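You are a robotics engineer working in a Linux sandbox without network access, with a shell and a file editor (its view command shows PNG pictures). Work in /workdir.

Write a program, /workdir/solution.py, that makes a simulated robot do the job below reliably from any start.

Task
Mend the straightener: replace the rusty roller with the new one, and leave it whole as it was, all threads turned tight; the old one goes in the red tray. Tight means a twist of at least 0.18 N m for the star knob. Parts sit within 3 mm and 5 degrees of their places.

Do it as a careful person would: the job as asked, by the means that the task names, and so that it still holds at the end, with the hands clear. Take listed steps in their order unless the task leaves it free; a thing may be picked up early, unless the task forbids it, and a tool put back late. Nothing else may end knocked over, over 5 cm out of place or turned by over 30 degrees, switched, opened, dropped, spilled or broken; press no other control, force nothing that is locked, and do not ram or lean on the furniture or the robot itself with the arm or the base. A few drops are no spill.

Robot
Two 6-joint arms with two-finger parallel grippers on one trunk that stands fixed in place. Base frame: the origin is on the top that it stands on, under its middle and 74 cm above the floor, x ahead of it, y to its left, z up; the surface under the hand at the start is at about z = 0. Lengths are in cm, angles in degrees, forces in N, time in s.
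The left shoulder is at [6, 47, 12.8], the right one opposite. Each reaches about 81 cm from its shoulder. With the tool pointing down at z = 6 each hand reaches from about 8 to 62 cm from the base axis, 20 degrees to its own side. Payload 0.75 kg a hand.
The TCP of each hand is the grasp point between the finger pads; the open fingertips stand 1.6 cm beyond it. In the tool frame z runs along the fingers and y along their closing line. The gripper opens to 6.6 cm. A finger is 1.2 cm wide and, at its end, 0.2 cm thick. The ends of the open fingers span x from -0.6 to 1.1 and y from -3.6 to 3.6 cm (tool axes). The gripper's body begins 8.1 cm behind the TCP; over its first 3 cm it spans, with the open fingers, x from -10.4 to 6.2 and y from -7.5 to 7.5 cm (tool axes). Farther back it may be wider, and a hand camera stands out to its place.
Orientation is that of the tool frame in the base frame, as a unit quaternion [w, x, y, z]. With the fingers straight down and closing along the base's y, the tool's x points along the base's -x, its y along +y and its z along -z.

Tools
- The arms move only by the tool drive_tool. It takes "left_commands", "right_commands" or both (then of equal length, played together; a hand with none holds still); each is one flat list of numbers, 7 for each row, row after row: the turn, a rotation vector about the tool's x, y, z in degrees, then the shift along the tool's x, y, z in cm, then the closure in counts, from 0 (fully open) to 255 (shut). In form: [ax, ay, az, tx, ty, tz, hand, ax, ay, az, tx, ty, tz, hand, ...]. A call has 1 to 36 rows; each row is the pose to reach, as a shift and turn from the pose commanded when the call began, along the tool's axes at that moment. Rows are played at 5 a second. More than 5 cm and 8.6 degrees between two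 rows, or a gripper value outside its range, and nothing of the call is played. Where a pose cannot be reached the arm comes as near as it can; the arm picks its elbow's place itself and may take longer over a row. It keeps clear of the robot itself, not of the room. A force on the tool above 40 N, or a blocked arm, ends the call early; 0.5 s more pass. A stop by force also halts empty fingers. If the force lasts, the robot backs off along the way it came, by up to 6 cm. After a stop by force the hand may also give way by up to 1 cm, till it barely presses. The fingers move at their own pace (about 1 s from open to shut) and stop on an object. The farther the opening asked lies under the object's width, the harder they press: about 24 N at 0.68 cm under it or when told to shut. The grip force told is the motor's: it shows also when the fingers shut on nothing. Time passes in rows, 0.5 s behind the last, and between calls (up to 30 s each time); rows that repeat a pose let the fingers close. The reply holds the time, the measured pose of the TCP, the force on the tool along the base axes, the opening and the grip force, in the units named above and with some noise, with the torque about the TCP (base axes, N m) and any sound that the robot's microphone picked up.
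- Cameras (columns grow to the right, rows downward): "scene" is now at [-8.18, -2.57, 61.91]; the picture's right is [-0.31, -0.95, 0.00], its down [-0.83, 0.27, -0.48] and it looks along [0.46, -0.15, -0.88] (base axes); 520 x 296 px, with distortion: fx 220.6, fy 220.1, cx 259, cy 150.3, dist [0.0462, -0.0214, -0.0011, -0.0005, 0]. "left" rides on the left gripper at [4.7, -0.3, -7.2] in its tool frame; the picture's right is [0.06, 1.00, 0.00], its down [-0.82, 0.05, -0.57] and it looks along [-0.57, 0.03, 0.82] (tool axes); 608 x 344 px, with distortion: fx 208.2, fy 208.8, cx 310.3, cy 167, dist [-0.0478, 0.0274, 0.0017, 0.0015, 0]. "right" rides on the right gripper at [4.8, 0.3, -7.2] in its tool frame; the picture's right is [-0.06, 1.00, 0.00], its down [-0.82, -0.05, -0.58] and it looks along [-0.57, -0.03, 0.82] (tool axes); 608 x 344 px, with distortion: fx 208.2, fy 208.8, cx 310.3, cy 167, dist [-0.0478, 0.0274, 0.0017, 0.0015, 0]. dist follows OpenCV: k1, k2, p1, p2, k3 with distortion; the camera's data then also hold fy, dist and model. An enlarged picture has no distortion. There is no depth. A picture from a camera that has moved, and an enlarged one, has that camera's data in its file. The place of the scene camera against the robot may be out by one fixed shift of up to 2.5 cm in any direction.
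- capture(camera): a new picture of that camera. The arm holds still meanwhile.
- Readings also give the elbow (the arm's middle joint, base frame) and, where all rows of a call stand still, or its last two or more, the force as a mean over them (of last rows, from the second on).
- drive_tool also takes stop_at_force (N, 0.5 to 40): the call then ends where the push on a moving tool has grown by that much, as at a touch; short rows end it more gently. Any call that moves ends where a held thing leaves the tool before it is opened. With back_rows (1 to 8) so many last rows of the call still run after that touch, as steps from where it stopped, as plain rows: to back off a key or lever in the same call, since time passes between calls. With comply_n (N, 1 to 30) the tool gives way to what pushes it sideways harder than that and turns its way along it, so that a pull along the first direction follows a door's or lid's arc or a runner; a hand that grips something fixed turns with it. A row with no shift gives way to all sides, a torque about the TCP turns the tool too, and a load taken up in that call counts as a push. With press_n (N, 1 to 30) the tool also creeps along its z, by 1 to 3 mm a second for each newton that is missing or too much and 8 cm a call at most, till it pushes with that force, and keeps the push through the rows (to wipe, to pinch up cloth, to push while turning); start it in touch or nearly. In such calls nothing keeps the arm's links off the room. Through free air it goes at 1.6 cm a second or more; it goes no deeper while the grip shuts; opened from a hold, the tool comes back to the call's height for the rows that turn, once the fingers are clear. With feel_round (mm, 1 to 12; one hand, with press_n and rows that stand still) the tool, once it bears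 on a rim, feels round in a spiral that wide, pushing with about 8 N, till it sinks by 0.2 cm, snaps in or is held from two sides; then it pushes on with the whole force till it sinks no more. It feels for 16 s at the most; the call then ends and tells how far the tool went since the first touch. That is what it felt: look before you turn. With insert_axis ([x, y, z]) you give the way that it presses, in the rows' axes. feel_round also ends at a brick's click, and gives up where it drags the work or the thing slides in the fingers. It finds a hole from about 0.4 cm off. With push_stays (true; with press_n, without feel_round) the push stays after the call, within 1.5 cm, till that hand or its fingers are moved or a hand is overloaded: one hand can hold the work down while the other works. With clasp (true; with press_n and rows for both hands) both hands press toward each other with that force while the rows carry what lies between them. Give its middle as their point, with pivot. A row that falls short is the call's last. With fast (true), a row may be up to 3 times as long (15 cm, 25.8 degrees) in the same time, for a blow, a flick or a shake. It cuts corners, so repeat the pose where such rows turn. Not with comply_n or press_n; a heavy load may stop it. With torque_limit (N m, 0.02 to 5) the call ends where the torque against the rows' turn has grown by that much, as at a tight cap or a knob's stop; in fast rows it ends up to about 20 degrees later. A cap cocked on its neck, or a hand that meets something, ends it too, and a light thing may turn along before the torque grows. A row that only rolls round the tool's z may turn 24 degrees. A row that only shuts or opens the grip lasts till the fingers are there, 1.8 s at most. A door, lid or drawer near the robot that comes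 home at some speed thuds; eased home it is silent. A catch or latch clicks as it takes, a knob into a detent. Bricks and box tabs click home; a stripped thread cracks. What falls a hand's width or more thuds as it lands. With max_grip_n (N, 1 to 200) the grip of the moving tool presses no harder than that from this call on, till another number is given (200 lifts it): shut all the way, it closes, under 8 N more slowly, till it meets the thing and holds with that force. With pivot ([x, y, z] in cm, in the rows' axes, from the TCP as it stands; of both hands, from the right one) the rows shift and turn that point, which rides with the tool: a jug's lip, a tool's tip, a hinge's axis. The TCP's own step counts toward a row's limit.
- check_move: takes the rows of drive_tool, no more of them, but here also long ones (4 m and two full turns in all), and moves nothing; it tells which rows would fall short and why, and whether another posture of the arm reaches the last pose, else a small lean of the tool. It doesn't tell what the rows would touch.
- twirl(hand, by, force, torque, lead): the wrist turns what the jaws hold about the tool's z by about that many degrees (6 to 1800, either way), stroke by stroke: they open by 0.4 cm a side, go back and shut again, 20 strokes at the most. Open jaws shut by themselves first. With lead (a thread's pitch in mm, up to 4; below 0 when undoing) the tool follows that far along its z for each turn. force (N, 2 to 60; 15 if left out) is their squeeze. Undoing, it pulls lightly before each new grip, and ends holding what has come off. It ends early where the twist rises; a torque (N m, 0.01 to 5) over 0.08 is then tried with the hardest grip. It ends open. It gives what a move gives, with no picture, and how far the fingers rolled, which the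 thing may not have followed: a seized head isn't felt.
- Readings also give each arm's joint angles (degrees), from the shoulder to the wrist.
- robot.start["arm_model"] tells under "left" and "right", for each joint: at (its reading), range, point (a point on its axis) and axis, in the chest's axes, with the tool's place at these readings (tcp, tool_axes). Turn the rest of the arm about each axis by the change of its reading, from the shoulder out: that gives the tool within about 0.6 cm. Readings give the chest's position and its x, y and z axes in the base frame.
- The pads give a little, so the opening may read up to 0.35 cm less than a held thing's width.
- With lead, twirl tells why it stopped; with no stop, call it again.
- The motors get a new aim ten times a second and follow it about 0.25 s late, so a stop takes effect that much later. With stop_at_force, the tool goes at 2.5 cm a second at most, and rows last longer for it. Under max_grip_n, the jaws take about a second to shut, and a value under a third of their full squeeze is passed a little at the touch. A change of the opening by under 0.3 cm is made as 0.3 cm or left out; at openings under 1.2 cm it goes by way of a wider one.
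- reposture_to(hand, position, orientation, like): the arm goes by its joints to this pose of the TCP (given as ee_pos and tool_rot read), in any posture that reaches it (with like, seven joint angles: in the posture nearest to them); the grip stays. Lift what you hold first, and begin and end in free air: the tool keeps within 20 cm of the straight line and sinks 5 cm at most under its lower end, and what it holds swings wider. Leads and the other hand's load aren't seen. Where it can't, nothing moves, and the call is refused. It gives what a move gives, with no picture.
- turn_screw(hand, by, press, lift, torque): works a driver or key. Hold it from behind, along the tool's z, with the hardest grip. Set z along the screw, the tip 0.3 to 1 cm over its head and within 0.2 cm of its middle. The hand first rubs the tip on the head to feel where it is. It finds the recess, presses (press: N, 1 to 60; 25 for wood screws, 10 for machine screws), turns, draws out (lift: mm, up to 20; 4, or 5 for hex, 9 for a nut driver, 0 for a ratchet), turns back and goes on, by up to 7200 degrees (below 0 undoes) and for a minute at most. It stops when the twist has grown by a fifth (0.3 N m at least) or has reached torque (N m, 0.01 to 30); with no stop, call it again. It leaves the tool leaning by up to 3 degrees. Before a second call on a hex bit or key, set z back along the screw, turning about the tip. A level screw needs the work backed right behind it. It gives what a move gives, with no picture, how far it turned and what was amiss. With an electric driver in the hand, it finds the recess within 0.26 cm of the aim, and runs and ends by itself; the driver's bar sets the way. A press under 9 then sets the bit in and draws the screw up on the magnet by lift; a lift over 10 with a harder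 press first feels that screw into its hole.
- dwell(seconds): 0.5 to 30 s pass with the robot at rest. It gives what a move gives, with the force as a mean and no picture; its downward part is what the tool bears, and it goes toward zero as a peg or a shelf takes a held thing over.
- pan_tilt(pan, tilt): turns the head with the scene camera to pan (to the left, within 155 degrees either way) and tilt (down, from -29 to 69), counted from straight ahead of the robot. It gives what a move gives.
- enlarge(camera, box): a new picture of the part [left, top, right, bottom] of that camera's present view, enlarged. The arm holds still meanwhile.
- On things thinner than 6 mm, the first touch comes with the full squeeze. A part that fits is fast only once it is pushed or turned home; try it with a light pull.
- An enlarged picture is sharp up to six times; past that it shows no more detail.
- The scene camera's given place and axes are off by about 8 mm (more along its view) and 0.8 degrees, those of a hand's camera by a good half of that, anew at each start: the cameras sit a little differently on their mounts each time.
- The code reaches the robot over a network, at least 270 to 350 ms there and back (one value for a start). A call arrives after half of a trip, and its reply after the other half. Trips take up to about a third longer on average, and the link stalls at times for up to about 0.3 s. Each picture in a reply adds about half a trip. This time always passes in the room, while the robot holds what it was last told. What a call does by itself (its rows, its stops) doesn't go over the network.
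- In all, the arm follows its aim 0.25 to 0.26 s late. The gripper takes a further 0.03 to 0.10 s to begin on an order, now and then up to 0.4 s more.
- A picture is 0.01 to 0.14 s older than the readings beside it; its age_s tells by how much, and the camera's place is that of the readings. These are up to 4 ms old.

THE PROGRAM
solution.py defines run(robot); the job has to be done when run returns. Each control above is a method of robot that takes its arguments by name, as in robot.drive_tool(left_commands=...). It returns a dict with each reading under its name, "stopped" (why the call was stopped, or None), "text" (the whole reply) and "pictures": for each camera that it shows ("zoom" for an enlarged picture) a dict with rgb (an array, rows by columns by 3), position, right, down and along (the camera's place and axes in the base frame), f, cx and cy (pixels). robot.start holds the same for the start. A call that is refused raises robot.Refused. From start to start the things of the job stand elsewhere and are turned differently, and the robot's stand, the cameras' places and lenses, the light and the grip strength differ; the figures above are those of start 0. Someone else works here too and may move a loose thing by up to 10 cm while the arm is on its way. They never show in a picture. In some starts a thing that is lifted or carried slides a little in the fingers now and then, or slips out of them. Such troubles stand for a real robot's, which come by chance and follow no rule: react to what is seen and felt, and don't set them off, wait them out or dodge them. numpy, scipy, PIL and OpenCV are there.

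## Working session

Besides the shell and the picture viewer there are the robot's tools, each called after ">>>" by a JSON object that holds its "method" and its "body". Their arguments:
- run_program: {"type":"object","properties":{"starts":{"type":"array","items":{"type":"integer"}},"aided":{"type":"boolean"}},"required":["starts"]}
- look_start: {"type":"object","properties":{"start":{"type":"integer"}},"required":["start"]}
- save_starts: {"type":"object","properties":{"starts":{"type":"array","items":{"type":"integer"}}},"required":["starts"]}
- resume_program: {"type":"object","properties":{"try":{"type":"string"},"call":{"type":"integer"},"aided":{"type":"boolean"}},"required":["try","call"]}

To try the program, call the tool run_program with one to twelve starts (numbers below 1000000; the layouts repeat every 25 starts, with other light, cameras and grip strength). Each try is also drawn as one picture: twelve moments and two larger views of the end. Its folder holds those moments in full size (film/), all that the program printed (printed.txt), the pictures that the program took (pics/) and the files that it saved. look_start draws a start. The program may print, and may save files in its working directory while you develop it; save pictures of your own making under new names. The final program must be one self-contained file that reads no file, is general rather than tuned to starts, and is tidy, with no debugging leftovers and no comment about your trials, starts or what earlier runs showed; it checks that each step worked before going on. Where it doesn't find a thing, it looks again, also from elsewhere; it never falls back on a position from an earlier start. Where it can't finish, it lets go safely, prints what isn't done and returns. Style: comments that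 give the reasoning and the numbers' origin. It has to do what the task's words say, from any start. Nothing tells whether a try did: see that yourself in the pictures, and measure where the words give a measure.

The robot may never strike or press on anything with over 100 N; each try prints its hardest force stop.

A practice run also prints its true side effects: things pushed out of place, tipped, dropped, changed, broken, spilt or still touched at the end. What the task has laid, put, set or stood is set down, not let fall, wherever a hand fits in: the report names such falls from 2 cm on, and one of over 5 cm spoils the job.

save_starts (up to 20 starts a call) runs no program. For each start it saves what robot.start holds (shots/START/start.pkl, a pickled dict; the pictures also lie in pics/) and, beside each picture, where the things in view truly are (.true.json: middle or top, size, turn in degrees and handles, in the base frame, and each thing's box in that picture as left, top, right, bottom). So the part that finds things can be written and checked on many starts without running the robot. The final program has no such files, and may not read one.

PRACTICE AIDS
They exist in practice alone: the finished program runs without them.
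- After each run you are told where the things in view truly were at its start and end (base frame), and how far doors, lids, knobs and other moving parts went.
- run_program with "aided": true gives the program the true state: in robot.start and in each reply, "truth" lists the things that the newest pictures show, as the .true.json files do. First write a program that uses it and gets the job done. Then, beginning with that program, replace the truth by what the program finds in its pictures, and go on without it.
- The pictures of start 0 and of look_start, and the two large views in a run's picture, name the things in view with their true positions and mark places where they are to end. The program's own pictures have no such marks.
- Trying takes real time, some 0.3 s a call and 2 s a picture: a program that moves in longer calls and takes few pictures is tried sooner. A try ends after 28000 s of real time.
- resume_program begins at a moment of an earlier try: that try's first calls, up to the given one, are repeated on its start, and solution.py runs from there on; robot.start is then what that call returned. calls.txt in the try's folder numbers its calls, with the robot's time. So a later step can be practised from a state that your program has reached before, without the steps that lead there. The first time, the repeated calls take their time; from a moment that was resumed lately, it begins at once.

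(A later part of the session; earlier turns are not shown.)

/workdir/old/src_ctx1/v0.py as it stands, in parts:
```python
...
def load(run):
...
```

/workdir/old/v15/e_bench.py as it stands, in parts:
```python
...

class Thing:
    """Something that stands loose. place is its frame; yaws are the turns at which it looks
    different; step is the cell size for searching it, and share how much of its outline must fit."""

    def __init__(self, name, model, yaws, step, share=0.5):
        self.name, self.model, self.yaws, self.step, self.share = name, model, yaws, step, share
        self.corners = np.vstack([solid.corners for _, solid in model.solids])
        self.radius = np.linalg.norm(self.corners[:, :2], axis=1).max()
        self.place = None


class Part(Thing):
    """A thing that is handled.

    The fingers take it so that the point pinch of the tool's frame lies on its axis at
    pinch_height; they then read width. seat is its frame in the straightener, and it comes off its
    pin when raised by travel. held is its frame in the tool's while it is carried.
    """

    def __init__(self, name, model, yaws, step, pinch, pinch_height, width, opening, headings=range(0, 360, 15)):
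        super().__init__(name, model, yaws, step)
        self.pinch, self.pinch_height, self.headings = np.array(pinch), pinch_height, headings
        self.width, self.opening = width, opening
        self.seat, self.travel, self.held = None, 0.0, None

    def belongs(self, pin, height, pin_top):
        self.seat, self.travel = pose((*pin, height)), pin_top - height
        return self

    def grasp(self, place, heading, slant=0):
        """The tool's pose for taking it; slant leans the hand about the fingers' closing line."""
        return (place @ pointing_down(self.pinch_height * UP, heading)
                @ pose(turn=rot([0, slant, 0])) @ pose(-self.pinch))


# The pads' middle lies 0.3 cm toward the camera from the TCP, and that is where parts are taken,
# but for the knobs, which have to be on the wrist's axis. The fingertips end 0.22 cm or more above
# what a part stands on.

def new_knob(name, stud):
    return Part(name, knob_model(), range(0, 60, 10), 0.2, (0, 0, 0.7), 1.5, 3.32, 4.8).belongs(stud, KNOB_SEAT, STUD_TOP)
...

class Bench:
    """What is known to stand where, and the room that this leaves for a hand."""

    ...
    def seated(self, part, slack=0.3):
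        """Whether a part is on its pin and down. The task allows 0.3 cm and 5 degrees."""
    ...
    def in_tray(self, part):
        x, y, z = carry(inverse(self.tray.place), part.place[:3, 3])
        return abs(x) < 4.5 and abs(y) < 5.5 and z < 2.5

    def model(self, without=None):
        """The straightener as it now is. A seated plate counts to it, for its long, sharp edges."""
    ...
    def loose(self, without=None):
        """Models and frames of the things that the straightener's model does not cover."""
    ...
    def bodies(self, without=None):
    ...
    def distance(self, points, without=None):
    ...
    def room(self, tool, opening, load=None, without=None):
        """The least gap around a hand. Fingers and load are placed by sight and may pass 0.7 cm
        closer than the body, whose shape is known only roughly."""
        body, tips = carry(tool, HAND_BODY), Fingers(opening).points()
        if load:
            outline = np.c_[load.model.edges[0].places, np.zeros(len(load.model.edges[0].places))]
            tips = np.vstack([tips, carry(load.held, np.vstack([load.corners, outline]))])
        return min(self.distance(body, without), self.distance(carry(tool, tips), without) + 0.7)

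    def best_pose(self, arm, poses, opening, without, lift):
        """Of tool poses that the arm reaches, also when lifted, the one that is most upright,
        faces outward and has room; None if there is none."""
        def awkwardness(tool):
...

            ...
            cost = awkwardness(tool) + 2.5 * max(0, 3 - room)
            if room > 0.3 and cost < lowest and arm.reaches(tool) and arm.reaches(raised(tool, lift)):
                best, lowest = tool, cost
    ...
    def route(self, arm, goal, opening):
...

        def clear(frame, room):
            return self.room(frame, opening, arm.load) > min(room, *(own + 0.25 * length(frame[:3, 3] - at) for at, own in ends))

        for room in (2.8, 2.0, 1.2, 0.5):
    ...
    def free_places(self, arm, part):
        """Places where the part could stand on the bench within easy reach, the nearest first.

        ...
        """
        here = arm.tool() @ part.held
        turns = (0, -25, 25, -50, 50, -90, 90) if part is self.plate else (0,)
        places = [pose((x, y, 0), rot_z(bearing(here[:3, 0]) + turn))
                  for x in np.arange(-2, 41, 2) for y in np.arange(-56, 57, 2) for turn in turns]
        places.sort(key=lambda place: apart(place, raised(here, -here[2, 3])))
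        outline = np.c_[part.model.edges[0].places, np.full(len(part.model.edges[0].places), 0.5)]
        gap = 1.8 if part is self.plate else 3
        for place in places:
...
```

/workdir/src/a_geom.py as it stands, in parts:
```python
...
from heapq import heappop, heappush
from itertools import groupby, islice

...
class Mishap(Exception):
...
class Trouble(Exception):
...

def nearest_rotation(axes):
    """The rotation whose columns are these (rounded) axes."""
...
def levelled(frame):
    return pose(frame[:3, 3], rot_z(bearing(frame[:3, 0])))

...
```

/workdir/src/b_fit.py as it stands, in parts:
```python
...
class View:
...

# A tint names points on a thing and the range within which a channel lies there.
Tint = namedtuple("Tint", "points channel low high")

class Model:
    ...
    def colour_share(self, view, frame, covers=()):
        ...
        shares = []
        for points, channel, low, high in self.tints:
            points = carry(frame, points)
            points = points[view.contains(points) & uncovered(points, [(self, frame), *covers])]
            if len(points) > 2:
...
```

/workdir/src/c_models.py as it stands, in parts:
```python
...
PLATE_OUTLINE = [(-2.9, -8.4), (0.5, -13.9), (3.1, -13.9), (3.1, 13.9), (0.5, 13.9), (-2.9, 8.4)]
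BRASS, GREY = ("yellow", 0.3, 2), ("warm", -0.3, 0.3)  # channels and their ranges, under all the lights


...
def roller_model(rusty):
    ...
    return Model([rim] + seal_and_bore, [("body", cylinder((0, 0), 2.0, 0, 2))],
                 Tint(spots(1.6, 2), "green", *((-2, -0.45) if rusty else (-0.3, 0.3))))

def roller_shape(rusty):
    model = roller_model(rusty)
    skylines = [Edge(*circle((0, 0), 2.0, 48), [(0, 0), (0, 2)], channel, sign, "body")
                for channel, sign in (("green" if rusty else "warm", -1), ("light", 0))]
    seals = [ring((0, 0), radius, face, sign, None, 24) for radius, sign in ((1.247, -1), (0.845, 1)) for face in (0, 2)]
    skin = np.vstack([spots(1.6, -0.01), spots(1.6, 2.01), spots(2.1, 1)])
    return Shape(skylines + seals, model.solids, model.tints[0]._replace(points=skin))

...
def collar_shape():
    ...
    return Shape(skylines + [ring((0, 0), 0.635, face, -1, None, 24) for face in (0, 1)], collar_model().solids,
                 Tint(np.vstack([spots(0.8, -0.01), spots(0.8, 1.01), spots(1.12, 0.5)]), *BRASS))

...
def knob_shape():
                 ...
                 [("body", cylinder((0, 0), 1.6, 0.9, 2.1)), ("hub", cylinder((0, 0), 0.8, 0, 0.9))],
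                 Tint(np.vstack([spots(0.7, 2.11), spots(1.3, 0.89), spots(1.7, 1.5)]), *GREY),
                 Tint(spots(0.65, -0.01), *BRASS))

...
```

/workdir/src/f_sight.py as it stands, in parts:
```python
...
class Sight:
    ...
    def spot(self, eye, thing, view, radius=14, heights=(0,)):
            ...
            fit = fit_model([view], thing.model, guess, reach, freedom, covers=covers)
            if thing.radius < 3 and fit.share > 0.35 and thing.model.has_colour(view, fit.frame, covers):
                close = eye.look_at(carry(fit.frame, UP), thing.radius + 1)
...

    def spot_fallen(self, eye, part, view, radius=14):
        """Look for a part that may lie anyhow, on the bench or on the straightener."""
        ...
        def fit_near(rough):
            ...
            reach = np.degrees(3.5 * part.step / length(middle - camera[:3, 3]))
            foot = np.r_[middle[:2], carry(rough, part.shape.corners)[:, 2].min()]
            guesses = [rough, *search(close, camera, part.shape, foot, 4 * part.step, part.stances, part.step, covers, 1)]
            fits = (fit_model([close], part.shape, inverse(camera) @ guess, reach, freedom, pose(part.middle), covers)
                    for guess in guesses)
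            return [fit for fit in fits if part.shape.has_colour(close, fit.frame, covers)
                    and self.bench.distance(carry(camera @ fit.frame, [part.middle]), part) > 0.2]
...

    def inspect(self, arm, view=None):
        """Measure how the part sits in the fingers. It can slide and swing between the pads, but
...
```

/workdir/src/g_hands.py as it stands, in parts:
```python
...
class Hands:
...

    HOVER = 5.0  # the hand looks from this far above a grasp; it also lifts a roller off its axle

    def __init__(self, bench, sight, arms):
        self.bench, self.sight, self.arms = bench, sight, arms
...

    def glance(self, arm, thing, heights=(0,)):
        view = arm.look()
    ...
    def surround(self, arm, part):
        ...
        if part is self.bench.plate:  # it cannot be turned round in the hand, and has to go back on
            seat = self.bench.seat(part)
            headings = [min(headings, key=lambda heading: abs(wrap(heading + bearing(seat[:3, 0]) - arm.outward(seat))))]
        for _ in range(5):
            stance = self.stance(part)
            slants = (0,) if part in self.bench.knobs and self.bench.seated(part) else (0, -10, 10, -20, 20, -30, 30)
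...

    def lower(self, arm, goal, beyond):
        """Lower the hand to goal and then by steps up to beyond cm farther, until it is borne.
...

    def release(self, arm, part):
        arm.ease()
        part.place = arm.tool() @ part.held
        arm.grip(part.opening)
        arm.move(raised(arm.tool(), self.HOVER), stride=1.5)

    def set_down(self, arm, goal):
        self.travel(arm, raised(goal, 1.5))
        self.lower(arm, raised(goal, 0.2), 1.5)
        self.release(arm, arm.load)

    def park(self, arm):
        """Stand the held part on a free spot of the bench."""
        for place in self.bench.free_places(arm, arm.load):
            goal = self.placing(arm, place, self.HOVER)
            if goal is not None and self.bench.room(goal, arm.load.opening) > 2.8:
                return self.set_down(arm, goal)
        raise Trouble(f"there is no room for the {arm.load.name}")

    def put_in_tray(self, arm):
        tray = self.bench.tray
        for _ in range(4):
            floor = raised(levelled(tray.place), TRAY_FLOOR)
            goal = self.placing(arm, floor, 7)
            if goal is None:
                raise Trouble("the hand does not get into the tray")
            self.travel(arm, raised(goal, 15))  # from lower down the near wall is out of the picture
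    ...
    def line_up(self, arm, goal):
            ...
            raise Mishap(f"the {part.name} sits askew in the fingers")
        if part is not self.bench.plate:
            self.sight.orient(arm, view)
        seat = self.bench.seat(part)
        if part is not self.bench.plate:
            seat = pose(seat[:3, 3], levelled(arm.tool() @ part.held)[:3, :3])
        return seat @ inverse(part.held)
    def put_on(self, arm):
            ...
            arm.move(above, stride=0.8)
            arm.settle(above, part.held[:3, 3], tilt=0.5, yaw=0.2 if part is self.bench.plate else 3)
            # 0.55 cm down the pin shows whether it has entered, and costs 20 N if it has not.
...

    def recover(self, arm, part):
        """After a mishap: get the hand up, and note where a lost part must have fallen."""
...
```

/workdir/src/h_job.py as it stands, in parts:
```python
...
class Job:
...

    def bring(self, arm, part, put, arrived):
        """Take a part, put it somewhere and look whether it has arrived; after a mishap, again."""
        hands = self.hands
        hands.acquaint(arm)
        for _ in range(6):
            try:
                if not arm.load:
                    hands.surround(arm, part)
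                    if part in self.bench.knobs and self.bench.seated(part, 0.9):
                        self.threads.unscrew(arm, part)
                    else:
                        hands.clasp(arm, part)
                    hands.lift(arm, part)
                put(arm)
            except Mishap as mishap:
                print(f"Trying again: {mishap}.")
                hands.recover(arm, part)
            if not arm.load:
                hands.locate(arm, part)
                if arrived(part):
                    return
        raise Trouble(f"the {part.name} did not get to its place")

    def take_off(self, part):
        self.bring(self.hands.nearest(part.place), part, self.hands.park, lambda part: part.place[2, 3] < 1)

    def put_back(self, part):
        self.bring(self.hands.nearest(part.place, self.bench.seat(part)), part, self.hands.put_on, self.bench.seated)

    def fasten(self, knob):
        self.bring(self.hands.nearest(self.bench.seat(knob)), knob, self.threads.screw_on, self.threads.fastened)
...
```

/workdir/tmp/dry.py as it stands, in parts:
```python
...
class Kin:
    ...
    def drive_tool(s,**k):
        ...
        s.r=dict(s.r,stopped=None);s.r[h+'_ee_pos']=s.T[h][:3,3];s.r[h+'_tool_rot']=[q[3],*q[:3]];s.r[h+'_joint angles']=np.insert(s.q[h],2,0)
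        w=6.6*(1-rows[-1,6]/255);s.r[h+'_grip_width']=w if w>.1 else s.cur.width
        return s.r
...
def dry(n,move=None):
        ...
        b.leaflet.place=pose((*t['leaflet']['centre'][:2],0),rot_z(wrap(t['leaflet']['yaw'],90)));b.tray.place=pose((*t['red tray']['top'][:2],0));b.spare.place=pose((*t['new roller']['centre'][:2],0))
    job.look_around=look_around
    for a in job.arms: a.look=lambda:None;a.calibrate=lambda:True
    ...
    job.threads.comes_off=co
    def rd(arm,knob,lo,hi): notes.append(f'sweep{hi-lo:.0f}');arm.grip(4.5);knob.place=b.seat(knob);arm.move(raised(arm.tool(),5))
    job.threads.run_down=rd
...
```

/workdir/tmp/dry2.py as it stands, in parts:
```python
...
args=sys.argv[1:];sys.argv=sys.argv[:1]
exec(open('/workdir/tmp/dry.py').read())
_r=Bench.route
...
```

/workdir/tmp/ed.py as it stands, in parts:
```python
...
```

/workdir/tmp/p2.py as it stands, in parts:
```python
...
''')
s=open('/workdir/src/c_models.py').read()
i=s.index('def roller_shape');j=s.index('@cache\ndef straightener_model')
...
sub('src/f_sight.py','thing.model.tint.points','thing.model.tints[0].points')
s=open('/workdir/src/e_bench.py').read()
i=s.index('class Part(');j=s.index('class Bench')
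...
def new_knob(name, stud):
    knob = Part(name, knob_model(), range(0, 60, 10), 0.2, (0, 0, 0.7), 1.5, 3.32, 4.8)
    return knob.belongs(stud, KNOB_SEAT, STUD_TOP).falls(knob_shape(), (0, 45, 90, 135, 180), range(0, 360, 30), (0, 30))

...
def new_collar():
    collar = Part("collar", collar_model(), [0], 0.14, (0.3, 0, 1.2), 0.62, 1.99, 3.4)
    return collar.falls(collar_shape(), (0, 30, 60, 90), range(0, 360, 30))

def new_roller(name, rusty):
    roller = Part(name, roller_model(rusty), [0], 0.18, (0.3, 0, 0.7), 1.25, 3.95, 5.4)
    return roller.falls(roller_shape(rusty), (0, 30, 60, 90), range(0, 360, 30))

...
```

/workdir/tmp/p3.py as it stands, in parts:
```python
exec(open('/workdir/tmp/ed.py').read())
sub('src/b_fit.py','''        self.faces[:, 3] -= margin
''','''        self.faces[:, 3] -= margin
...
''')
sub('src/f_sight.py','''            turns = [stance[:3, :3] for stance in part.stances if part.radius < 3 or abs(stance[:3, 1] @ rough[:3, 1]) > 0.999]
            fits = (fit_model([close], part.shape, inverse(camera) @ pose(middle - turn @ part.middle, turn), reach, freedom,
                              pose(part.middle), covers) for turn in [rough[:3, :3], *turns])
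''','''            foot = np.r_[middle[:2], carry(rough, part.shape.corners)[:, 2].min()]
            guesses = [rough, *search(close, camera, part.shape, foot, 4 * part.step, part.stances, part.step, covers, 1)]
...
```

```bash
cd /workdir && export OMP_NUM_THREADS=1 OPENBLAS_NUM_THREADS=1; cat > tmp/p4.py <<'EOF'
exec(open('/workdir/tmp/ed.py').read())
sub('src/b_fit.py','''# A tint names points on a thing and the range within which a channel lies there.
Tint = namedtuple("Tint", "points channel low high")''','''# A tint names points on a thing and the range within which a channel lies there. Points that are
# buried in the thing stand for whichever side of it lies in front of them.
Tint = namedtuple("Tint", "points channel low high buried", defaults=[False])''')
sub('src/b_fit.py','''        for points, channel, low, high in self.tints:
            points = carry(frame, points)
            points = points[view.contains(points) & uncovered(points, [(self, frame), *covers])]''','''        for points, channel, low, high, buried in self.tints:
            points = carry(frame, points)
            points = points[view.contains(points) & uncovered(points, covers if buried else [(self, frame), *covers])]''')
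sub('src/c_models.py','''    skin = np.vstack([spots(1.6, -0.01), spots(1.6, 2.01), spots(2.1, 1)])
    return Shape(skylines + seals, model.solids, model.tints[0]._replace(points=skin))''','''    return Shape(skylines + seals, roller_model(rusty).solids,
                 Tint(spots(1.6, 1), *(RUST if rusty else STEEL), buried=True))''')
sub('src/c_models.py','''    model = roller_model(rusty)
    skylines''','''    skylines''')
sub('src/c_models.py','''Tint(spots(1.6, 2), "green", *((-2, -0.45) if rusty else (-0.3, 0.3))))''','''Tint(spots(1.6, 2), *(RUST if rusty else STEEL)))''')
sub('src/c_models.py','''BRASS, GREY = ("yellow", 0.3, 2), ("warm", -0.3, 0.3)  # channels and their ranges, under all the lights
''','''
# Colours as a channel and its range. In "green" the wood has -0.3, rust -0.8 and the tray -2.
BRASS, GREY, STEEL, RUST = ("yellow", 0.3, 2), ("warm", -0.3, 0.3), ("green", -0.3, 0.3), ("green", -1.5, -0.45)
''')
sub('src/c_models.py','''Tint(np.vstack([spots(0.8, -0.01), spots(0.8, 1.01), spots(1.12, 0.5)]), *BRASS))''','''Tint(spots(0.8, 0.5), *BRASS, buried=True))''')
sub('src/c_models.py','''                 Tint(np.vstack([spots(0.7, 2.11), spots(1.3, 0.89), spots(1.7, 1.5)]), *GREY),
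                 Tint(spots(0.65, -0.01), *BRASS))''','''                 Tint(spots(1.3, 1.5), *GREY, buried=True), Tint(spots(0.7, 2.11), *GREY), Tint(spots(0.65, -0.01), *BRASS))''')
sub('src/f_sight.py','''            foot = np.r_[middle[:2], carry(rough, part.shape.corners)[:, 2].min()]
            guesses = [rough, *search(close, camera, part.shape, foot, 4 * part.step, part.stances, part.step, covers, 1)]
            fits = (fit_model([close], part.shape, inverse(camera) @ guess, reach, freedom, pose(part.middle), covers)
                    for guess in guesses)
''','''            turns = [stance[:3, :3] for stance in part.stances if part.radius < 3 or abs(stance[:3, 1] @ rough[:3, 1]) > 0.999]
            fits = (fit_model([close], part.shape, inverse(camera) @ pose(middle - turn @ part.middle, turn), reach, freedom,
                              pose(part.middle), covers) for turn in [rough[:3, :3], *turns])
''')
sub('src/e_bench.py','(0, 45, 90, 135, 180), range(0, 360, 30), (0, 30))','(0, 45, 90, 135, 180), range(0, 360, 36), (0, 30))')
sub('src/e_bench.py','collar_shape(), (0, 30, 60, 90), range(0, 360, 30))','collar_shape(), (0, 45, 90), range(0, 360, 40))')
sub('src/e_bench.py','roller_shape(rusty), (0, 30, 60, 90), range(0, 360, 30))','roller_shape(rusty), (0, 45, 90), range(0, 360, 40))')
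EOF
python3 tmp/p4.py; (timeout 560 python3 tmp/d3.py 62 65 > tmp/a.txt 2>&1 & timeout 560 python3 tmp/d3.py 64 69 > tmp/b.txt 2>&1; wait); cat tmp/a.txt tmp/b.txt
```

```text
62 second st 180 34s m121 d0.1 t180 n164 0.66 | m120 d0.1 t179 n163 0.65 | m0 d20.4 t91 n71 0.33
62 second st 180 37s m130 d0.2 t180 n178 0.65 | m120 d0.2 t180 n171 0.62 | m-4 d19.5 t138 n89 0.32
62 first sta 180 34s m99 d0.2 t180 n157 0.57 | m96 d0.2 t180 n155 0.57 | m0 d11.3 t133 n91 0.33
62 first sta 180 38s m122 d0.1 t180 n173 0.63 | m116 d0.1 t180 n169 0.62 | m-19 d11.6 t51 n61 0.27
62 bridge pl 12 21s m178 d0.1 t11 n234 0.68 | m172 d0.1 t11 n230 0.67 | m24 d7.6 t153 n78 0.42
62 collar 0 6s m54 d5.3 t11 n75 0.65 | m-7 d1.5 t43 n34 0.29 | m-37 d12.4 t93 n14 0.12
62 collar 0 7s m12 d5.2 t28 n47 0.41 | m-6 d5.5 t81 n35 0.30 | m-16 d12.1 t87 n22 0.22
62 rusty rol 0 8s 
62 rusty rol 0 7s m-25 d1.3 t92 n11 0.13
62 new rolle 41 11s m87 d0.3 t42 n118 0.66 | m-24 d1.3 t54 n36 0.23 | m-26 d8.4 t48 n44 0.24
62 new rolle 41 14s m90 d0.2 t42 n121 0.66 | m-10 d5.0 t84 n21 0.25 | m-17 d6.2 t10 n34 0.25
65 second st 44 36s m164 d0.5 t45 n188 0.80 | m152 d0.5 t45 n180 0.76 | m6 d8.9 t137 n78 0.35
65 second st 44 42s m188 d0.9 t46 n207 0.84 | m187 d0.9 t46 n207 0.84 | m22 d8.3 t132 n82 0.40
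65 first sta 1 37s m37 d8.3 t82 n102 0.44 | m5 d15.7 t136 n77 0.35 | m-8 d7.7 t48 n70 0.31
65 first sta 1 36s m126 d11.7 t180 n175 0.64 | m120 d11.8 t180 n171 0.62 | m46 d8.2 t81 n98 0.48
65 bridge pl 1 26s m216 d0.2 t1 n256 0.76 | m46 d4.7 t26 n74 0.57 | m-28 d6.4 t137 n7 0.09
65 new rolle 0 11s m54 d0.5 t6 n97 0.53 | m5 d5.8 t94 n46 0.36 | m-18 d10.9 t91 n49 0.27
65 new rolle 0 13s m18 d6.7 t79 n39 0.49 | m-11 d10.2 t92 n33 0.27 | m-18 d1.2 t4 n45 0.26
64 first sta 0 32s m150 d0.1 t0 n174 0.78 | m35 d15.8 t93 n48 0.65 | m-2 d7.2 t12 n52 0.33
64 first sta 0 36s m162 d0.1 t0 n182 0.82 | m42 d14.2 t83 n55 0.68 | m-26 d5.1 t39 n42 0.24
64 bridge pl 1 23s m206 d0.2 t1 n250 0.74 | m-10 d10.8 t40 n6 0.15 | m-78 d4.6 t55 n43 0.15
64 collar 0 8s m56 d0.1 t1 n76 0.66 | m22 d5.5 t40 n53 0.46 | m8 d10.8 t46 n44 0.38
64 collar 0 9s m54 d0.1 t1 n75 0.65 | m23 d10.6 t6 n54 0.47 | m-7 d5.7 t88 n34 0.29
64 rusty rol 15 10s m112 d0.0 t15 n136 0.74 | m-15 d2.4 t33 n48 0.27 | m-21 d4.4 t41 n33 0.23
64 rusty rol 15 12s m118 d0.0 t15 n140 0.76 | m-9 d4.6 t43 n40 0.29 | m-11 d2.5 t30 n51 0.29
64 new rolle 0 11s m64 d0.2 t5 n104 0.57 | m-31 d6.3 t93 n8 0.09 | m-36 d15.4 t46 n37 0.20
64 new rolle 0 11s m96 d0.3 t3 n125 0.68 | m-4 d1.4 t45 n56 0.32 | m-21 d10.7 t43 n28 0.22
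69 first sta 180 30s m86 d0.2 t179 n141 0.56 | m79 d0.2 t179 n136 0.54 | m-0 d11.9 t134 n85 0.33
69 first sta 180 35s m73 d0.5 t179 n132 0.53 | m56 d0.5 t179 n121 0.48 | m-2 d8.8 t126 n34 0.32
69 bridge pl 1 25s m174 d0.3 t1 n231 0.67 | m168 d0.3 t0 n227 0.66 | m63 d4.3 t33 n93 0.61
69 collar 90 8s m47 d7.3 t27 n70 0.60 | m20 d0.1 t87 n44 0.48 | m17 d9.8 t3 n50 0.43
69 collar 90 7s m23 d0.2 t90 n54 0.47 | m-10 d7.7 t89 n13 0.22 | m-10 d12.2 t83 n32 0.28
69 rusty rol 90 7s m84 d0.2 t90 n117 0.64 | m84 d0.1 t90 n117 0.64
69 rusty rol 90 8s m27 d0.1 t90 n61 0.48 | m-16 d1.9 t91 n31 0.25
69 new rolle 0 12s m68 d0.1 t7 n107 0.58 | m13 d0.9 t6 n70 0.38 | m-23 d19.6 t52 n46 0.25
69 new rolle 0 13s m14 d16.8 t48 n25 0.52 | m-4 d0.4 t22 n59 0.32 | m-10 d21.1 t53 n26 0.27
```

```bash
cd /workdir && export OMP_NUM_THREADS=1 OPENBLAS_NUM_THREADS=1; grep -h "^\[.*spot" runs/014_*/trace.txt | grep -v scene | grep True | python3 -c "
import sys,re,numpy as np
d={}
for l in sys.stdin:
    m=re.search(r'spot (\w+) (.*?) True \[(.*?)\] r\[(.*?)\]',l)
    from scipy.spatial.transform import Rotation as R
    r=R.from_rotvec([float(x) for x in m[4].split()],degrees=True).as_matrix();p=[float(x) for x in m[3].split()]
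    d.setdefault(m[2].replace('first ','').replace('second ',''),[]).append((np.degrees(np.arccos(r[2,2])),p[2]))
for k,v in d.items():
    v=np.array(v);print(k,len(v),np.sort(v[:,0])[-5:].round(1),np.median(v[:,0]).round(1),'z on bench',np.sort(v[v[:,1]<1.5,1])[[0,1,-2,-1]] if (v[:,1]<1.5).sum()>3 else '')
"; grep -n "pinch\|\.opening\|\.width\|headings" src/*.py devhead.py drop.py | cut -c1-170
```

```text
star knob 78 [1.5 1.5 1.5 1.6 1.8] 0.5 z on bench [-0.18 -0.13  0.4   0.41]
bridge plate 36 [1.  1.  1.1 1.3 1.4] 0.7 z on bench [-0.04 -0.03  0.4   0.46]
collar 41 [2.  2.  2.1 2.2 2.2] 1.4 z on bench [-0.14 -0.06  0.2   0.26]
rusty roller 18 [0.5 0.6 0.7 0.7 0.8] 0.2 z on bench [0.41 0.5  0.63 1.22]
red tray 9 [0.7 0.8 0.9 1.  1.5] 0.7 z on bench [-1.22 -1.14 -0.31 -0.02]
new roller 19 [1.1 1.1 1.2 1.3 1.6] 0.7 z on bench [-0.09  0.01  0.35  0.4 ]
src/d_arm.py:211:        return abs(self.reading("grip_width") - part.width) < 0.35
src/e_bench.py:16:    The fingers take it so that the point pinch of the tool's frame lies on its axis at
src/e_bench.py:17:    pinch_height; they then read width. seat is its frame in the straightener, and it comes off its
src/e_bench.py:24:    def __init__(self, name, model, yaws, step, pinch, pinch_height, width, opening, headings=range(0, 360, 15)):
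src/e_bench.py:26:        self.pinch, self.pinch_height, self.headings = np.array(pinch), pinch_height, headings
src/e_bench.py:27:        self.width, self.opening = width, opening
src/e_bench.py:39:                        for way in (bearings if tilt % 180 or len(self.headings) == 2 else [0])]
src/e_bench.py:48:        return (place @ pointing_down(self.pinch_height * UP, heading)
src/e_bench.py:49:                @ pose(turn=rot([0, slant, 0])) @ pose(-self.pinch))
src/e_bench.py:161:        places, headings = np.array([stop[:3, 3] for stop in stops]), np.array([heading_of(stop) for stop in stops])
src/e_bench.py:162:        ways = np.linalg.norm(places[:, None] - places, axis=2) + np.abs(wrap(headings[:, None] - headings)) / 6
src/f_sight.py:136:                                inverse(held) @ pose(part.pinch), [arm.fingers()])
src/g_hands.py:32:    def viewpoint(self, arm, frame, height, headings=range(0, 360, 30)):
src/g_hands.py:35:                 for heading in headings for slant in (0, -15, -30, 15)]
src/g_hands.py:99:        headings = part.headings
src/g_hands.py:102:            headings = [min(headings, key=lambda heading: abs(wrap(heading + bearing(seat[:3, 0]) - arm.outward(seat))))]
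src/g_hands.py:106:            grasp = self.bench.best_pose(arm, [part.grasp(stance, heading, slant) for heading in headings
src/g_hands.py:107:                                               for slant in slants], part.opening, part, self.HOVER)
src/g_hands.py:110:            self.travel(arm, raised(grasp, self.HOVER), part.opening)
src/g_hands.py:117:                arm.settle(grasp, part.pinch, yaw=0.6 if part is self.bench.plate else 3)
src/g_hands.py:140:                                    part.opening, part, lift)
src/g_hands.py:154:        arm.grip(part.opening)
src/g_hands.py:166:            if goal is not None and self.bench.room(goal, arm.load.opening) > 2.8:
src/g_hands.py:228:            arm.grip(max(part.opening, arm.reading("grip_width")))
src/h_job.py:16:        """The longest range of headings through which the hand can turn over the knob."""
src/h_job.py:18:        headings = arm.outward(seat) + np.arange(-150, 151, 15)  # the wrist rolls 175 degrees either way
src/h_job.py:19:        clear = [self.bench.room(knob.grasp(seat, heading), knob.opening, None, knob) > 1 for heading in headings]
src/h_job.py:20:        run = max((list(group) for free, group in groupby(zip(clear, headings), key=lambda pair: pair[0]) if free),
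src/h_job.py:35:        arm.settle(knob.grasp(pose(knob.place[:3, 3]), heading), knob.pinch, across=0.1, height=0.2, tilt=1, yaw=6)
src/h_job.py:62:                knob.place = pose(carry(arm.tool(), knob.pinch) - knob.pinch_height * UP)
drop.py:11:            i=int(np.argmax(far>d));R=R[:i+3];R[max(i-1,0):,6]=max(0,round(255*(1-(self.load.width+1.0)/6.6)));_DROP['at']=None
```

```bash
cd /workdir && export OMP_NUM_THREADS=1 OPENBLAS_NUM_THREADS=1; cat > tmp/p5.py <<'EOF'
exec(open('/workdir/tmp/ed.py').read())
sub('src/a_geom.py','''def nearest_rotation''','''def aligned(frame, way):
    """A frame turned about its own z axis until its y axis comes nearest to a direction."""
    return turned(frame, bearing(way @ frame[:3, :3]) - 90)


def nearest_rotation''')
sub('src/a_geom.py','''    return pose(frame[:3, 3], rot_z(bearing(frame[:3, 0])))''','''    return pose(frame[:3, 3], rot_z(bearing(frame[:3, 1]) - 90))''')
sub('src/a_geom.py','groupby, islice','groupby, islice, product')
sub('src/d_arm.py','part.width','part.grip.width')
s=open('/workdir/src/e_bench.py').read()
i=s.index('class Thing');j=s.index('class Bench')
s=s[:i]+'''class Thing:
    """Something that stands loose. place is its frame; yaws are the turns at which it looks
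    different; step is the cell size for searching it, and share how much of its outline must fit."""

    def __init__(self, name, model, yaws, step, share=0.5):
        self.name, self.model, self.yaws, self.step, self.share = name, model, yaws, step, share
        self.radius = np.linalg.norm(model.corners[:, :2], axis=1).max()
        self.round = self.radius < 3  # the knobs, the collar and the rollers
        self.place = None

    def upright(self):
        return lean(self.place) < 7  # a level thing is seen at 2 degrees or less


class Grip(namedtuple("Grip", "frame pinch opening width headings slant", defaults=[range(0, 360, 15), 180])):
    """A way of taking a part. The point pinch of the tool's frame goes to the origin of frame, which
    lies in the part's. The hand points down that frame's z axis at one of the headings, and may
    slant about the fingers' closing line. The fingers come at opening, and then read width."""

    def grasp(self, place, heading, slant=0):
        return (place @ self.frame @ pointing_down((0, 0, 0), heading)
                @ pose(turn=rot([0, slant, 0])) @ pose(np.negative(self.pinch)))


class Part(Thing):
    """A thing that is handled, by the first of its grips unless it has fallen over.

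    seat is its frame in the straightener, and it comes off its pin when raised by travel. held is
    its frame in the tool's while it is carried. Fallen over, it is sought by its shape, in all of
    the turns in which it may come to rest.
    """

    def __init__(self, name, model, yaws, step, shape, turns, *grips):
        super().__init__(name, model, yaws, step)
        self.shape, self.turns, self.grips, self.grip = shape, turns, grips, grips[0]
        self.middle = model.corners[:, 2].max() / 2 * UP
        self.seat, self.travel, self.held = None, 0.0, None

    def belongs(self, pin, height, pin_top):
        self.seat, self.travel = pose((*pin, height)), pin_top - height
        return self

    def resting(self, turn):
        """Its frame when it lies so turned on the bench, with its middle over the origin."""
        return pose(-np.r_[(turn @ self.middle)[:2], (self.shape.corners @ turn[2]).min()], turn)


def tilted(tilts, ways, spins=(0,)):
    return [rot_z(way) @ rot([0, tilt, 0]) @ rot_z(spin) for tilt, way, spin in product(tilts, ways, spins)]


# The pads' middle lies 0.3 cm toward the camera from the TCP, and that is where parts are taken,
# but for the knobs, which have to be on the wrist's axis. The fingertips end 0.22 cm or more above
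# what a part stands on.

def new_knob(name, stud):
    turns = tilted((0, 180), [0], (0, 20, 40)) + tilted((45, 90, 135), range(0, 360, 36), (0, 30))
    return Part(name, knob_model(), range(0, 60, 10), 0.2, knob_shape(), turns,
                Grip(pose(1.5 * UP), (0, 0, 0.7), 4.8, 3.32)).belongs(stud, KNOB_SEAT, STUD_TOP)


def new_plate():
    """It is taken by its handle; on edge, by its faces; and on its back, across its width."""
    def grip(at, side, opening, width, depth):
        return Grip(pose(at, rot([0, side, 0])), (0.35, 0, depth), opening, width, (90, 270), 30)

    return Part("bridge plate", plate_model(), range(0, 360, 4), 0.5,
                plate_shape(), tilted((0, 40, -40, 90, -90, 140, -140, 180), range(0, 360, 6)),
                grip(1.75 * UP, 0, 3.4, 1.36, 0.7), grip((2.2, 0, 0.3), 90, 3.0, 0.55, 1.0),
                grip((-2.0, 0, 0.3), -90, 3.0, 0.55, 1.0), grip((0.1, 0, 0.3), 180, 6.6, 5.95, 0.9)
                ).belongs((0, 0), PLATE_SEAT, STUD_TOP)


def new_collar():
    return Part("collar", collar_model(), [0], 0.14, collar_shape(), [np.eye(3)] + tilted((45, 90), range(0, 360, 40)),
                Grip(pose(0.62 * UP), (0.3, 0, 1.2), 3.4, 1.99))


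def new_roller(name, rusty):
    return Part(name, roller_model(rusty), [0], 0.18, roller_shape(rusty), [np.eye(3)] + tilted((45, 90), range(0, 360, 40)),
                Grip(pose(1.25 * UP), (0.3, 0, 0.7), 5.4, 3.95))


def hand_points(tool, opening, load=None):
    """Points all over the body of a hand, and all over its fingers and what they hold."""
    tips = Fingers(opening).points()
    if load:
        outline = np.c_[load.model.edges[0].places, np.zeros(len(load.model.edges[0].places))]
        tips = np.vstack([tips, carry(load.held, np.vstack([load.model.corners, outline]))])
    return carry(tool, HAND_BODY), carry(tool, tips)


'''+s[j:]
open('/workdir/src/e_bench.py','w').write(s)
sub('src/e_bench.py','''        body, tips = carry(tool, HAND_BODY), Fingers(opening).points()
        if load:
            outline = np.c_[load.model.edges[0].places, np.zeros(len(load.model.edges[0].places))]
            tips = np.vstack([tips, carry(load.held, np.vstack([load.model.corners, outline]))])
        return min(self.distance(body, without), self.distance(carry(tool, tips), without) + 0.7)
''','''        body, tips = hand_points(tool, opening, load)
        return min(self.distance(body, without), self.distance(tips, without) + 0.7)
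''')
sub('src/e_bench.py','''        x, y, z = carry(inverse(self.tray.place), part.place[:3, 3])
        return abs(x) < 4.5 and abs(y) < 5.5 and z < 2.5''','''        x, y, z = carry(inverse(self.tray.place) @ part.place, part.middle)
        return abs(x) < 4.5 and abs(y) < 5.5 and z < 4''')
sub('src/e_bench.py','def best_pose(self, arm, poses, opening, without, lift):','def best_pose(self, arm, poses, opening, without, lift, least=0.3):')
sub('src/e_bench.py','faces outward and has room; None','faces outward and has room, least cm at any rate; None')
sub('src/e_bench.py','if room > 0.3 and cost','if room > least and cost')
sub('src/e_bench.py','''        def clear(frame, room):
            return self.room(frame, opening, arm.load) > min(room, *(own + 0.25 * length(frame[:3, 3] - at) for at, own in ends))
''','''        def height(frame):
            return np.vstack(hand_points(frame, opening, arm.load))[:, 2].min()

        def clear(frame, room):
            return height(frame) > lowest and self.room(frame, opening, arm.load) > min(
                room, *(own + 0.25 * length(frame[:3, 3] - at) for at, own in ends))

        lowest = min(1.3, height(start), height(goal)) - 0.3
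''')
sub('src/e_bench.py','''"""Places where the part could stand on the bench within easy reach, the nearest first.''','''"""Places where the held part could stand on the bench within easy reach, those near its seat first.''')
sub('src/e_bench.py','''        here = arm.tool() @ part.held
        turns = (0, -25, 25, -50, 50, -90, 90) if part is self.plate else (0,)
        places = [pose((x, y, 0), rot_z(bearing(here[:3, 0]) + turn))
                  for x in np.arange(-2, 41, 2) for y in np.arange(-56, 57, 2) for turn in turns]
        places.sort(key=lambda place: apart(place, raised(here, -here[2, 3])))
''','''        ideal = pose((*self.seat(part)[:2, 3], 0), levelled(arm.tool() @ part.held)[:3, :3])
        turns = (0,) if part.round else (0, -25, 25, -50, 50, -90, 90)
        places = [turned(pose((x, y, 0), ideal[:3, :3]), turn)
                  for x in np.arange(-2, 41, 2) for y in np.arange(-56, 57, 2) for turn in turns]
        places.sort(key=lambda place: apart(place, ideal))
''')
sub('src/e_bench.py','gap = 1.8 if part is self.plate else 3','gap = 3 if part.round else 1.8')

s=open('/workdir/src/f_sight.py').read()
i=s.index('    def spot_fallen');j=s.index('    def inspect(')
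s=s[:i]+'''    def spot_fallen(self, eye, part, view, centre):
        """Like spot, for a part that may lie anyhow within 14 cm of centre, also on the straightener."""
        camera, covers = eye.camera(), self.covers(eye, self.bench.bodies(part))

        def fits_near(rough, turns):
            middle = carry(rough, part.middle)
            seen = carry(inverse(camera), middle)
            if view.contains(seen):
                close = eye.look_at(seen, part.radius + 3)
                for turn in turns:
                    fit = fit_model([close], part.shape, inverse(camera) @ pose(middle - turn @ part.middle, turn),
                                    np.degrees(3.5 * part.step / length(seen)), [20, 20, 20, 1, 1, 1], pose(part.middle), covers)
                    if (part.shape.has_colour(close, fit.frame, covers)
                            and self.bench.distance(carry(camera @ fit.frame, [part.middle]), part) > 0.2):
                        yield fit

        def whole(fit):
            """The share of its edges that fit, the hidden ones counted too: a glimpse will not do."""
            return fit.count / sum(len(marks[0]) for marks in part.shape.marks(fit.frame))

        fits = [] if part.upright() else [fit for fit in fits_near(part.place, [part.place[:3, :3]]) if fit.share > 0.47]
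        stances = [part.resting(turn) for turn in part.turns]
        for height in (0, BASE_TOP, KNOB_SEAT) if not fits else ():
            for rough in search(view, camera, part.shape, np.r_[centre, height], 14, stances, part.step, covers, 2):
                turns = [turn for turn in part.turns if part.round or abs(turn[:, 1] @ rough[:3, 1]) > 0.999]
                fits += [fit for fit in fits_near(rough, turns) if whole(fit) > 0.38]
            if max(map(whole, fits), default=0) > 0.55:
                break
        if fits:
            part.place = camera @ max(fits, key=lambda fit: fit.count * fit.share).frame
        return bool(fits)

'''+s[j:]
s=s.replace('thing.radius < 3','thing.round').replace('part.radius < 3','part.round').replace('part.pinch','part.grip.pinch')
open('/workdir/src/f_sight.py','w').write(s)

s=open('/workdir/src/g_hands.py').read()
i=s.index('    def glance(');j=s.index('    def lower(')
s=s[:i]+'''    def glance(self, arm, thing, heights, fallen):
        view = arm.look()
        self.sight.orient(arm, view, thing)
        return (self.sight.spot(arm, thing, view, heights=heights)
                or fallen and self.sight.spot_fallen(arm, thing, view, thing.place[:2, 3]))

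    def locate(self, arm, thing):
        """Find a thing near where it was: from where the hand is, from higher up and from other
        sides, and then with the scene camera. A part may have fallen, also onto the straightener."""
        handled = isinstance(thing, Part)
        heights = (0, BASE_TOP, COLLAR_SEAT, KNOB_SEAT) if handled else (0,)
        if self.glance(arm, thing, heights, handled and not thing.upright()):
            return
        outward = arm.outward(thing.place)
        for turn in (0, 110, -110):
            goal = self.viewpoint(arm, thing.place, 17, outward + turn + np.array([0, -25, 25]))
            if goal is not None:
                self.travel(arm, goal, arm.FULL_OPENING if handled else None)
                if self.glance(arm, thing, heights, handled):
                    return
        self.travel(arm, arm.rest)
        self.survey(thing, heights)

    def survey(self, thing, heights=(0,)):
        """Find a thing with the scene camera. A part that has been handled may have rolled away."""
        sight, head = self.sight, self.sight.head
        centre = (self.bench.straightener if thing.place is None else thing.place)[:2, 3]
        areas = [centre, *circle(centre, 22, 6)[0]] if isinstance(thing, Part) and thing.held is not None else []
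        for pan, tilt in sight.HEAD_POSES:
            head.turn(pan, tilt)
            wide, to_camera = head.look(), inverse(head.camera())
            if (sight.spot(head, thing, head.look_at(carry(to_camera, (*centre, 0)), 18), 18, heights)
                    or sight.spot(head, thing, wide, 45)
                    or any(sight.spot_fallen(head, thing, head.look_at(carry(to_camera, (*area, 0)), 16), area)
                           for area in areas if wide.contains(carry(to_camera, (*area, 0))))):
                return
        raise Trouble(f"the {thing.name} is not to be found")

    def stance(self, part, way=None):
        """The frame by which a part is grasped: level if it is nearly so. A round part is spun so
        that its y axis lies along a way, or else is level."""
        place = self.bench.seat(part) if self.bench.seated(part) else part.place
        place = levelled(place) if part.upright() else place
        if part.round:
            return aligned(place, np.cross(UP, place[:3, 2]) + (0, 0.01, 0) if way is None else way)
        return place

    def direct_grasp(self, arm, part):
        """A grasp from above, with which an upright part can go straight to its place; or None."""
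        if not part.upright():
            return None
        part.grip = grip = part.grips[0]
        headings = grip.headings
        if part is self.bench.plate:  # it cannot be turned round in the hand, and has to go back on
            seat = self.bench.seat(part)
            headings = [min(headings, key=lambda heading: abs(wrap(heading + bearing(seat[:3, 0]) - arm.outward(seat))))]
        slants = (0,) if part in self.bench.knobs else (0, -10, 10, -20, 20, -30, 30)
        return self.bench.best_pose(arm, [grip.grasp(self.stance(part), heading, slant) for heading in headings
                                          for slant in slants], grip.opening, part, self.HOVER)

    def any_grasp(self, arm, part):
        """The grasp that comes nearest to the top of a part, however it lies; or None. A grasp for
        which the fingertips would have to go through the bench is taken a little higher."""
        stance = self.stance(part)
        floor = carry(stance, part.shape.corners)[:, 2].min()
        floor = floor if floor < 0.8 else 0
        for least, grip in product((1.3, 0.3), part.grips):
            for slant in range(0, grip.slant + 1, 5):
                poses = []
                for heading, side in product(grip.headings, (-1, 1)):
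                    tool = grip.grasp(stance, heading, side * slant)
                    body, tips = (points[:, 2].min() - floor for points in hand_points(tool, grip.opening))
                    rise = max(0, 0.2 - tips)
                    if lean(tool) > 180 - self.LEAN and body + rise > 1 and rise < 0.9 and rise * abs(tool[2, 1]) < 0.15:
                        poses.append(raised(tool, rise))
                grasp = self.bench.best_pose(arm, poses, grip.opening, part, self.HOVER, least)
                if grasp is not None:
                    part.grip = grip
                    return grasp
        return None

    def taker(self, arm, part):
        """The arm that can take a part, the given one for choice, and how it chooses its grasp."""
        others = sorted(self.arms, key=lambda other: other.span(part.place))
        for taker, choose in [(arm, self.direct_grasp)] + [(other, self.any_grasp) for other in others]:
            if choose(taker, part) is not None:
                return taker, choose
        raise Trouble(f"no hand gets at the {part.name}")

    @staticmethod
    def short_of(grasp):
        """A pose 3 cm short of a grasp: above it, or behind it if one finger lies under the part."""
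        return raised(grasp, 3) if abs(grasp[2, 1]) < 0.3 else grasp @ pose(-3 * UP)

    def surround(self, arm, part, choose):
        """Bring the open fingers around a part, following it if it has been moved."""
        for _ in range(5):
            stance, grasp = self.stance(part), choose(arm, part)
            if grasp is None:
                break
            self.travel(arm, raised(grasp, self.HOVER), part.grip.opening)
            self.locate(arm, part)
            grasp = self.stance(part, stance[:3, 1]) @ inverse(stance) @ grasp
            miss = arm.miss(raised(grasp, self.HOVER))
            if length(miss[3:]) < 1.6 and length(miss[:3]) < 8:
                if not arm.move(self.short_of(grasp), grasp, stride=1.2, stop_at_force=25):
                    raise Mishap("the fingers met something")
                return arm.settle(grasp, part.grip.pinch, yaw=3 if part.round else 0.6)
        raise Mishap(f"the {part.name} is not where it was seen")

    def clasp(self, arm, part):
        arm.grip(0)
        if not arm.holds(part):
            raise Mishap(f"the fingers missed the {part.name}")

    def lift(self, arm, part):
        """Raise a clasped part straight up, off its pin if it may be on one."""
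        part.held = inverse(arm.tool()) @ part.place
        height = (part.travel if self.bench.seated(part, 1.2) or not part.upright() else 0) + 1.5
        arm.load, part.place = part, None
        if not arm.move(raised(arm.tool(), height), stride=0.6):
            raise Mishap(f"the {part.name} sticks")
        if lean(part.held) > 145:  # its top faces the camera
            self.sight.inspect(arm)

    def placing(self, arm, place, lift, hold=None):
        """A tool pose that puts the held part at a place; a round part may have any turn there.
        hold is the tool's pose against the place, if the part is not to stand upright on it."""
        part = arm.load
        hold = inverse(part.held) if hold is None else hold
        spins = range(0, 360, 15) if part.round else (0,)
        return self.bench.best_pose(arm, [turned(place, spin) @ hold for spin in spins], part.grip.opening, part, lift)

'''+s[j:]
i=s.index('    def release(');j=s.index('    def put_in_tray(')
s=s[:i]+'''    def release(self, arm, part):
        arm.ease()
        part.place = arm.tool() @ part.held
        arm.grip(part.grip.opening)
        arm.move(self.short_of(arm.tool()), raised(arm.tool(), self.HOVER), stride=1.5)

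    def set_down(self, arm, goal):
        self.travel(arm, raised(goal, 1.5))
        self.lower(arm, raised(goal, 0.2), 1.5)
        self.release(arm, arm.load)

    def park(self, arm):
        """Put the held part on a free spot of the bench, as upright as the hand can lean. From one
        lean to the other it turns by 80 degrees, so a part on its back is righted in two goes."""
        part = arm.load
        held = aligned(part.held, (0, 1, 0)) if part.round else part.held
        for tilt in sorted(range(-180, 180, 5), key=abs):
            hold = part.resting(rot([0, tilt, 0])) @ inverse(held)
            if lean(hold) > 180 - self.LEAN and carry(hold, HAND_BODY)[:, 2].min() > 1:
                for place in self.bench.free_places(arm, part):
                    goal = self.placing(arm, place, self.HOVER, hold)
                    if goal is not None and self.bench.room(goal, part.grip.opening) > 2.8:
                        return self.set_down(arm, goal)
        raise Trouble(f"there is no room for the {part.name}")

'''+s[j:]
i=s.index('    def recover(')
s=s[:i]+'''    def recover(self, arm):
        """After a mishap: get the hand up, and note where a lost part must have fallen."""
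        if arm.load and not arm.holds(arm.load):
            fallen = levelled(arm.tool() @ arm.load.held)
            arm.load.place, arm.load = raised(fallen, -fallen[2, 3]), None
        if not arm.load:
            arm.grip(np.clip(arm.reading("grip_width") + 1.2, 3.4, arm.FULL_OPENING))
        arm.move(self.short_of(arm.tool()), raised(arm.tool(), max(4, 12 - arm.tool()[2, 3])), stride=1.0)

    def let_go(self, arm):
        """End with an empty hand in free air."""
        if arm.load or arm.closure == 255 or arm.tool()[2, 3] < 9:
            self.recover(arm)
        if arm.load:
            self.park(arm)


'''
s=s.replace('''roller off its axle
''','''roller off its axle
    LEAN = 56  # the hand leans no farther from straight down
''')
s=s.replace('''        if part is not self.bench.plate:
            self.sight.orient(arm, view)
        seat = self.bench.seat(part)
        if part is not self.bench.plate:
''','''        seat = self.bench.seat(part)
        if part.round:  # the plate hides the straightener
            self.sight.orient(arm, view)
''').replace('yaw=0.2 if part is self.bench.plate else 3','yaw=3 if part.round else 0.2')
open('/workdir/src/g_hands.py','w').write(s)
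sub('src/h_job.py','knob.grasp(seat, heading), knob.opening,','knob.grip.grasp(seat, heading), knob.grip.opening,')
sub('src/h_job.py','''arm.settle(knob.grasp(pose(knob.place[:3, 3]), heading), knob.pinch, across''','''arm.settle(knob.grip.grasp(pose(knob.place[:3, 3]), heading), knob.grip.pinch, across''')
sub('src/h_job.py','pose(carry(arm.tool(), knob.pinch) - knob.pinch_height * UP)','pose(carry(arm.tool(), knob.grip.pinch) - knob.grip.frame[:3, 3])')
s=open('/workdir/src/h_job.py').read()
i=s.index('    def bring(');j=s.index('    def put_back(')
s=s[:i]+'''    def bring(self, arm, part, put, arrived):
        """Take a part, put it somewhere and look whether it has arrived; after a mishap, again.
        A part that the arm cannot take from above is first stood on a free spot."""
        hands, taker = self.hands, arm
        for _ in range(10):
            try:
                if not taker.load:
                    taker, choose = hands.taker(arm, part)
                    hands.acquaint(taker)
                    hands.surround(taker, part, choose)
                    if part in self.bench.knobs and self.bench.seated(part, 0.9):
                        self.threads.unscrew(taker, part)
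                    else:
                        hands.clasp(taker, part)
                    hands.lift(taker, part)
                (put if choose == hands.direct_grasp else hands.park)(taker)
            except Mishap as mishap:
                print(f"Trying again: {mishap}.")
                hands.recover(taker)
            if not taker.load:
                hands.locate(taker, part)
                if arrived(part):
                    return
        raise Trouble(f"the {part.name} did not get to its place")

    def take_off(self, part):
        self.bring(self.hands.nearest(part.place), part, self.hands.park,
                   lambda part: part.upright() and part.place[2, 3] < 1)

'''+s[j:]
open('/workdir/src/h_job.py','w').write(s)
sub('drop.py','self.load.width','self.load.grip.width')
sub('tmp/dry.py','s.cur.width','s.cur.grip.width')
EOF
python3 tmp/p5.py && ./build.sh e.py && (python3 tmp/dry.py 0 1 2 3 4 5 6 > tmp/a.txt 2>&1 & python3 tmp/dry.py 12 13 14 15 16 17 18 > tmp/b.txt 2>&1; wait); cut -c1-330 tmp/a.txt tmp/b.txt
```

```text
Traceback (most recent call last):
  File "/workdir/tmp/dry.py", line 59, in <module>
    for n in map(int,sys.argv[1:]): dry(n)
                                    ~~~^^^
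  File "/workdir/tmp/dry.py", line 56, in dry
    R.step=name;f()
                ~^^
  File "/workdir/src/h_job.py", line 205, in <lambda>
    ("screw on the first knob", lambda: self.fasten(first)),
                                        ~~~~~~~~~~~^^^^^^^
  File "/workdir/src/h_job.py", line 168, in fasten
    self.bring(self.hands.nearest(self.bench.seat(knob)), knob, self.threads.screw_on, self.threads.fastened)
    ~~~~~~~~~~^^^^^^^^^^^^^^^^^^^^^^^^^^^^^^^^^^^^^^^^^^^^^^^^^^^^^^^^^^^^^^^^^^^^^^^^^^^^^^^^^^^^^^^^^^^^^^^
  File "/workdir/src/h_job.py", line 158, in bring
    raise Trouble(f"the {part.name} did not get to its place")
Trouble: the first star knob did not get to its place
Traceback (most recent call last):
  File "/workdir/tmp/dry.py", line 59, in <module>
    for n in map(int,sys.argv[1:]): dry(n)
                                    ~~~^^^
  File "/workdir/tmp/dry.py", line 56, in dry
    R.step=name;f()
                ~^^
  File "/workdir/src/h_job.py", line 205, in <lambda>
    ("screw on the first knob", lambda: self.fasten(first)),
                                        ~~~~~~~~~~~^^^^^^^
  File "/workdir/src/h_job.py", line 168, in fasten
    self.bring(self.hands.nearest(self.bench.seat(knob)), knob, self.threads.screw_on, self.threads.fastened)
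    ~~~~~~~~~~^^^^^^^^^^^^^^^^^^^^^^^^^^^^^^^^^^^^^^^^^^^^^^^^^^^^^^^^^^^^^^^^^^^^^^^^^^^^^^^^^^^^^^^^^^^^^^^
  File "/workdir/src/h_job.py", line 158, in bring
    raise Trouble(f"the {part.name} did not get to its place")
Trouble: the first star knob did not get to its place
```

```bash
cd /workdir && export OMP_NUM_THREADS=1 OPENBLAS_NUM_THREADS=1; sed -i 's/arm.grip(4.5);knob.place=b.seat(knob);/arm.grip(4.5);job.threads.tight.add(knob);knob.place=b.seat(knob);/' tmp/dry.py; sed -i 's/^    job.look_around=look_around/    job.look_around=look_around;job.hands.survey=lambda *a:None/' tmp/dry.py; (python3 tmp/dry.py 0 1 2 3 4 5 6 7 8 9 10 11 > tmp/a.txt 2>&1 & python3 tmp/dry.py 12 13 14 15 16 17 18 19 20 21 22 23 24 > tmp/b.txt 2>&1; wait); cat tmp/a.txt tmp/b.txt | cut -c1-120; head -2 tmp/a.txt
```

```text
Still running in the background as job /tmp/bash_jobs.1000/5d2bf0725bb6 (pid 5639).
```

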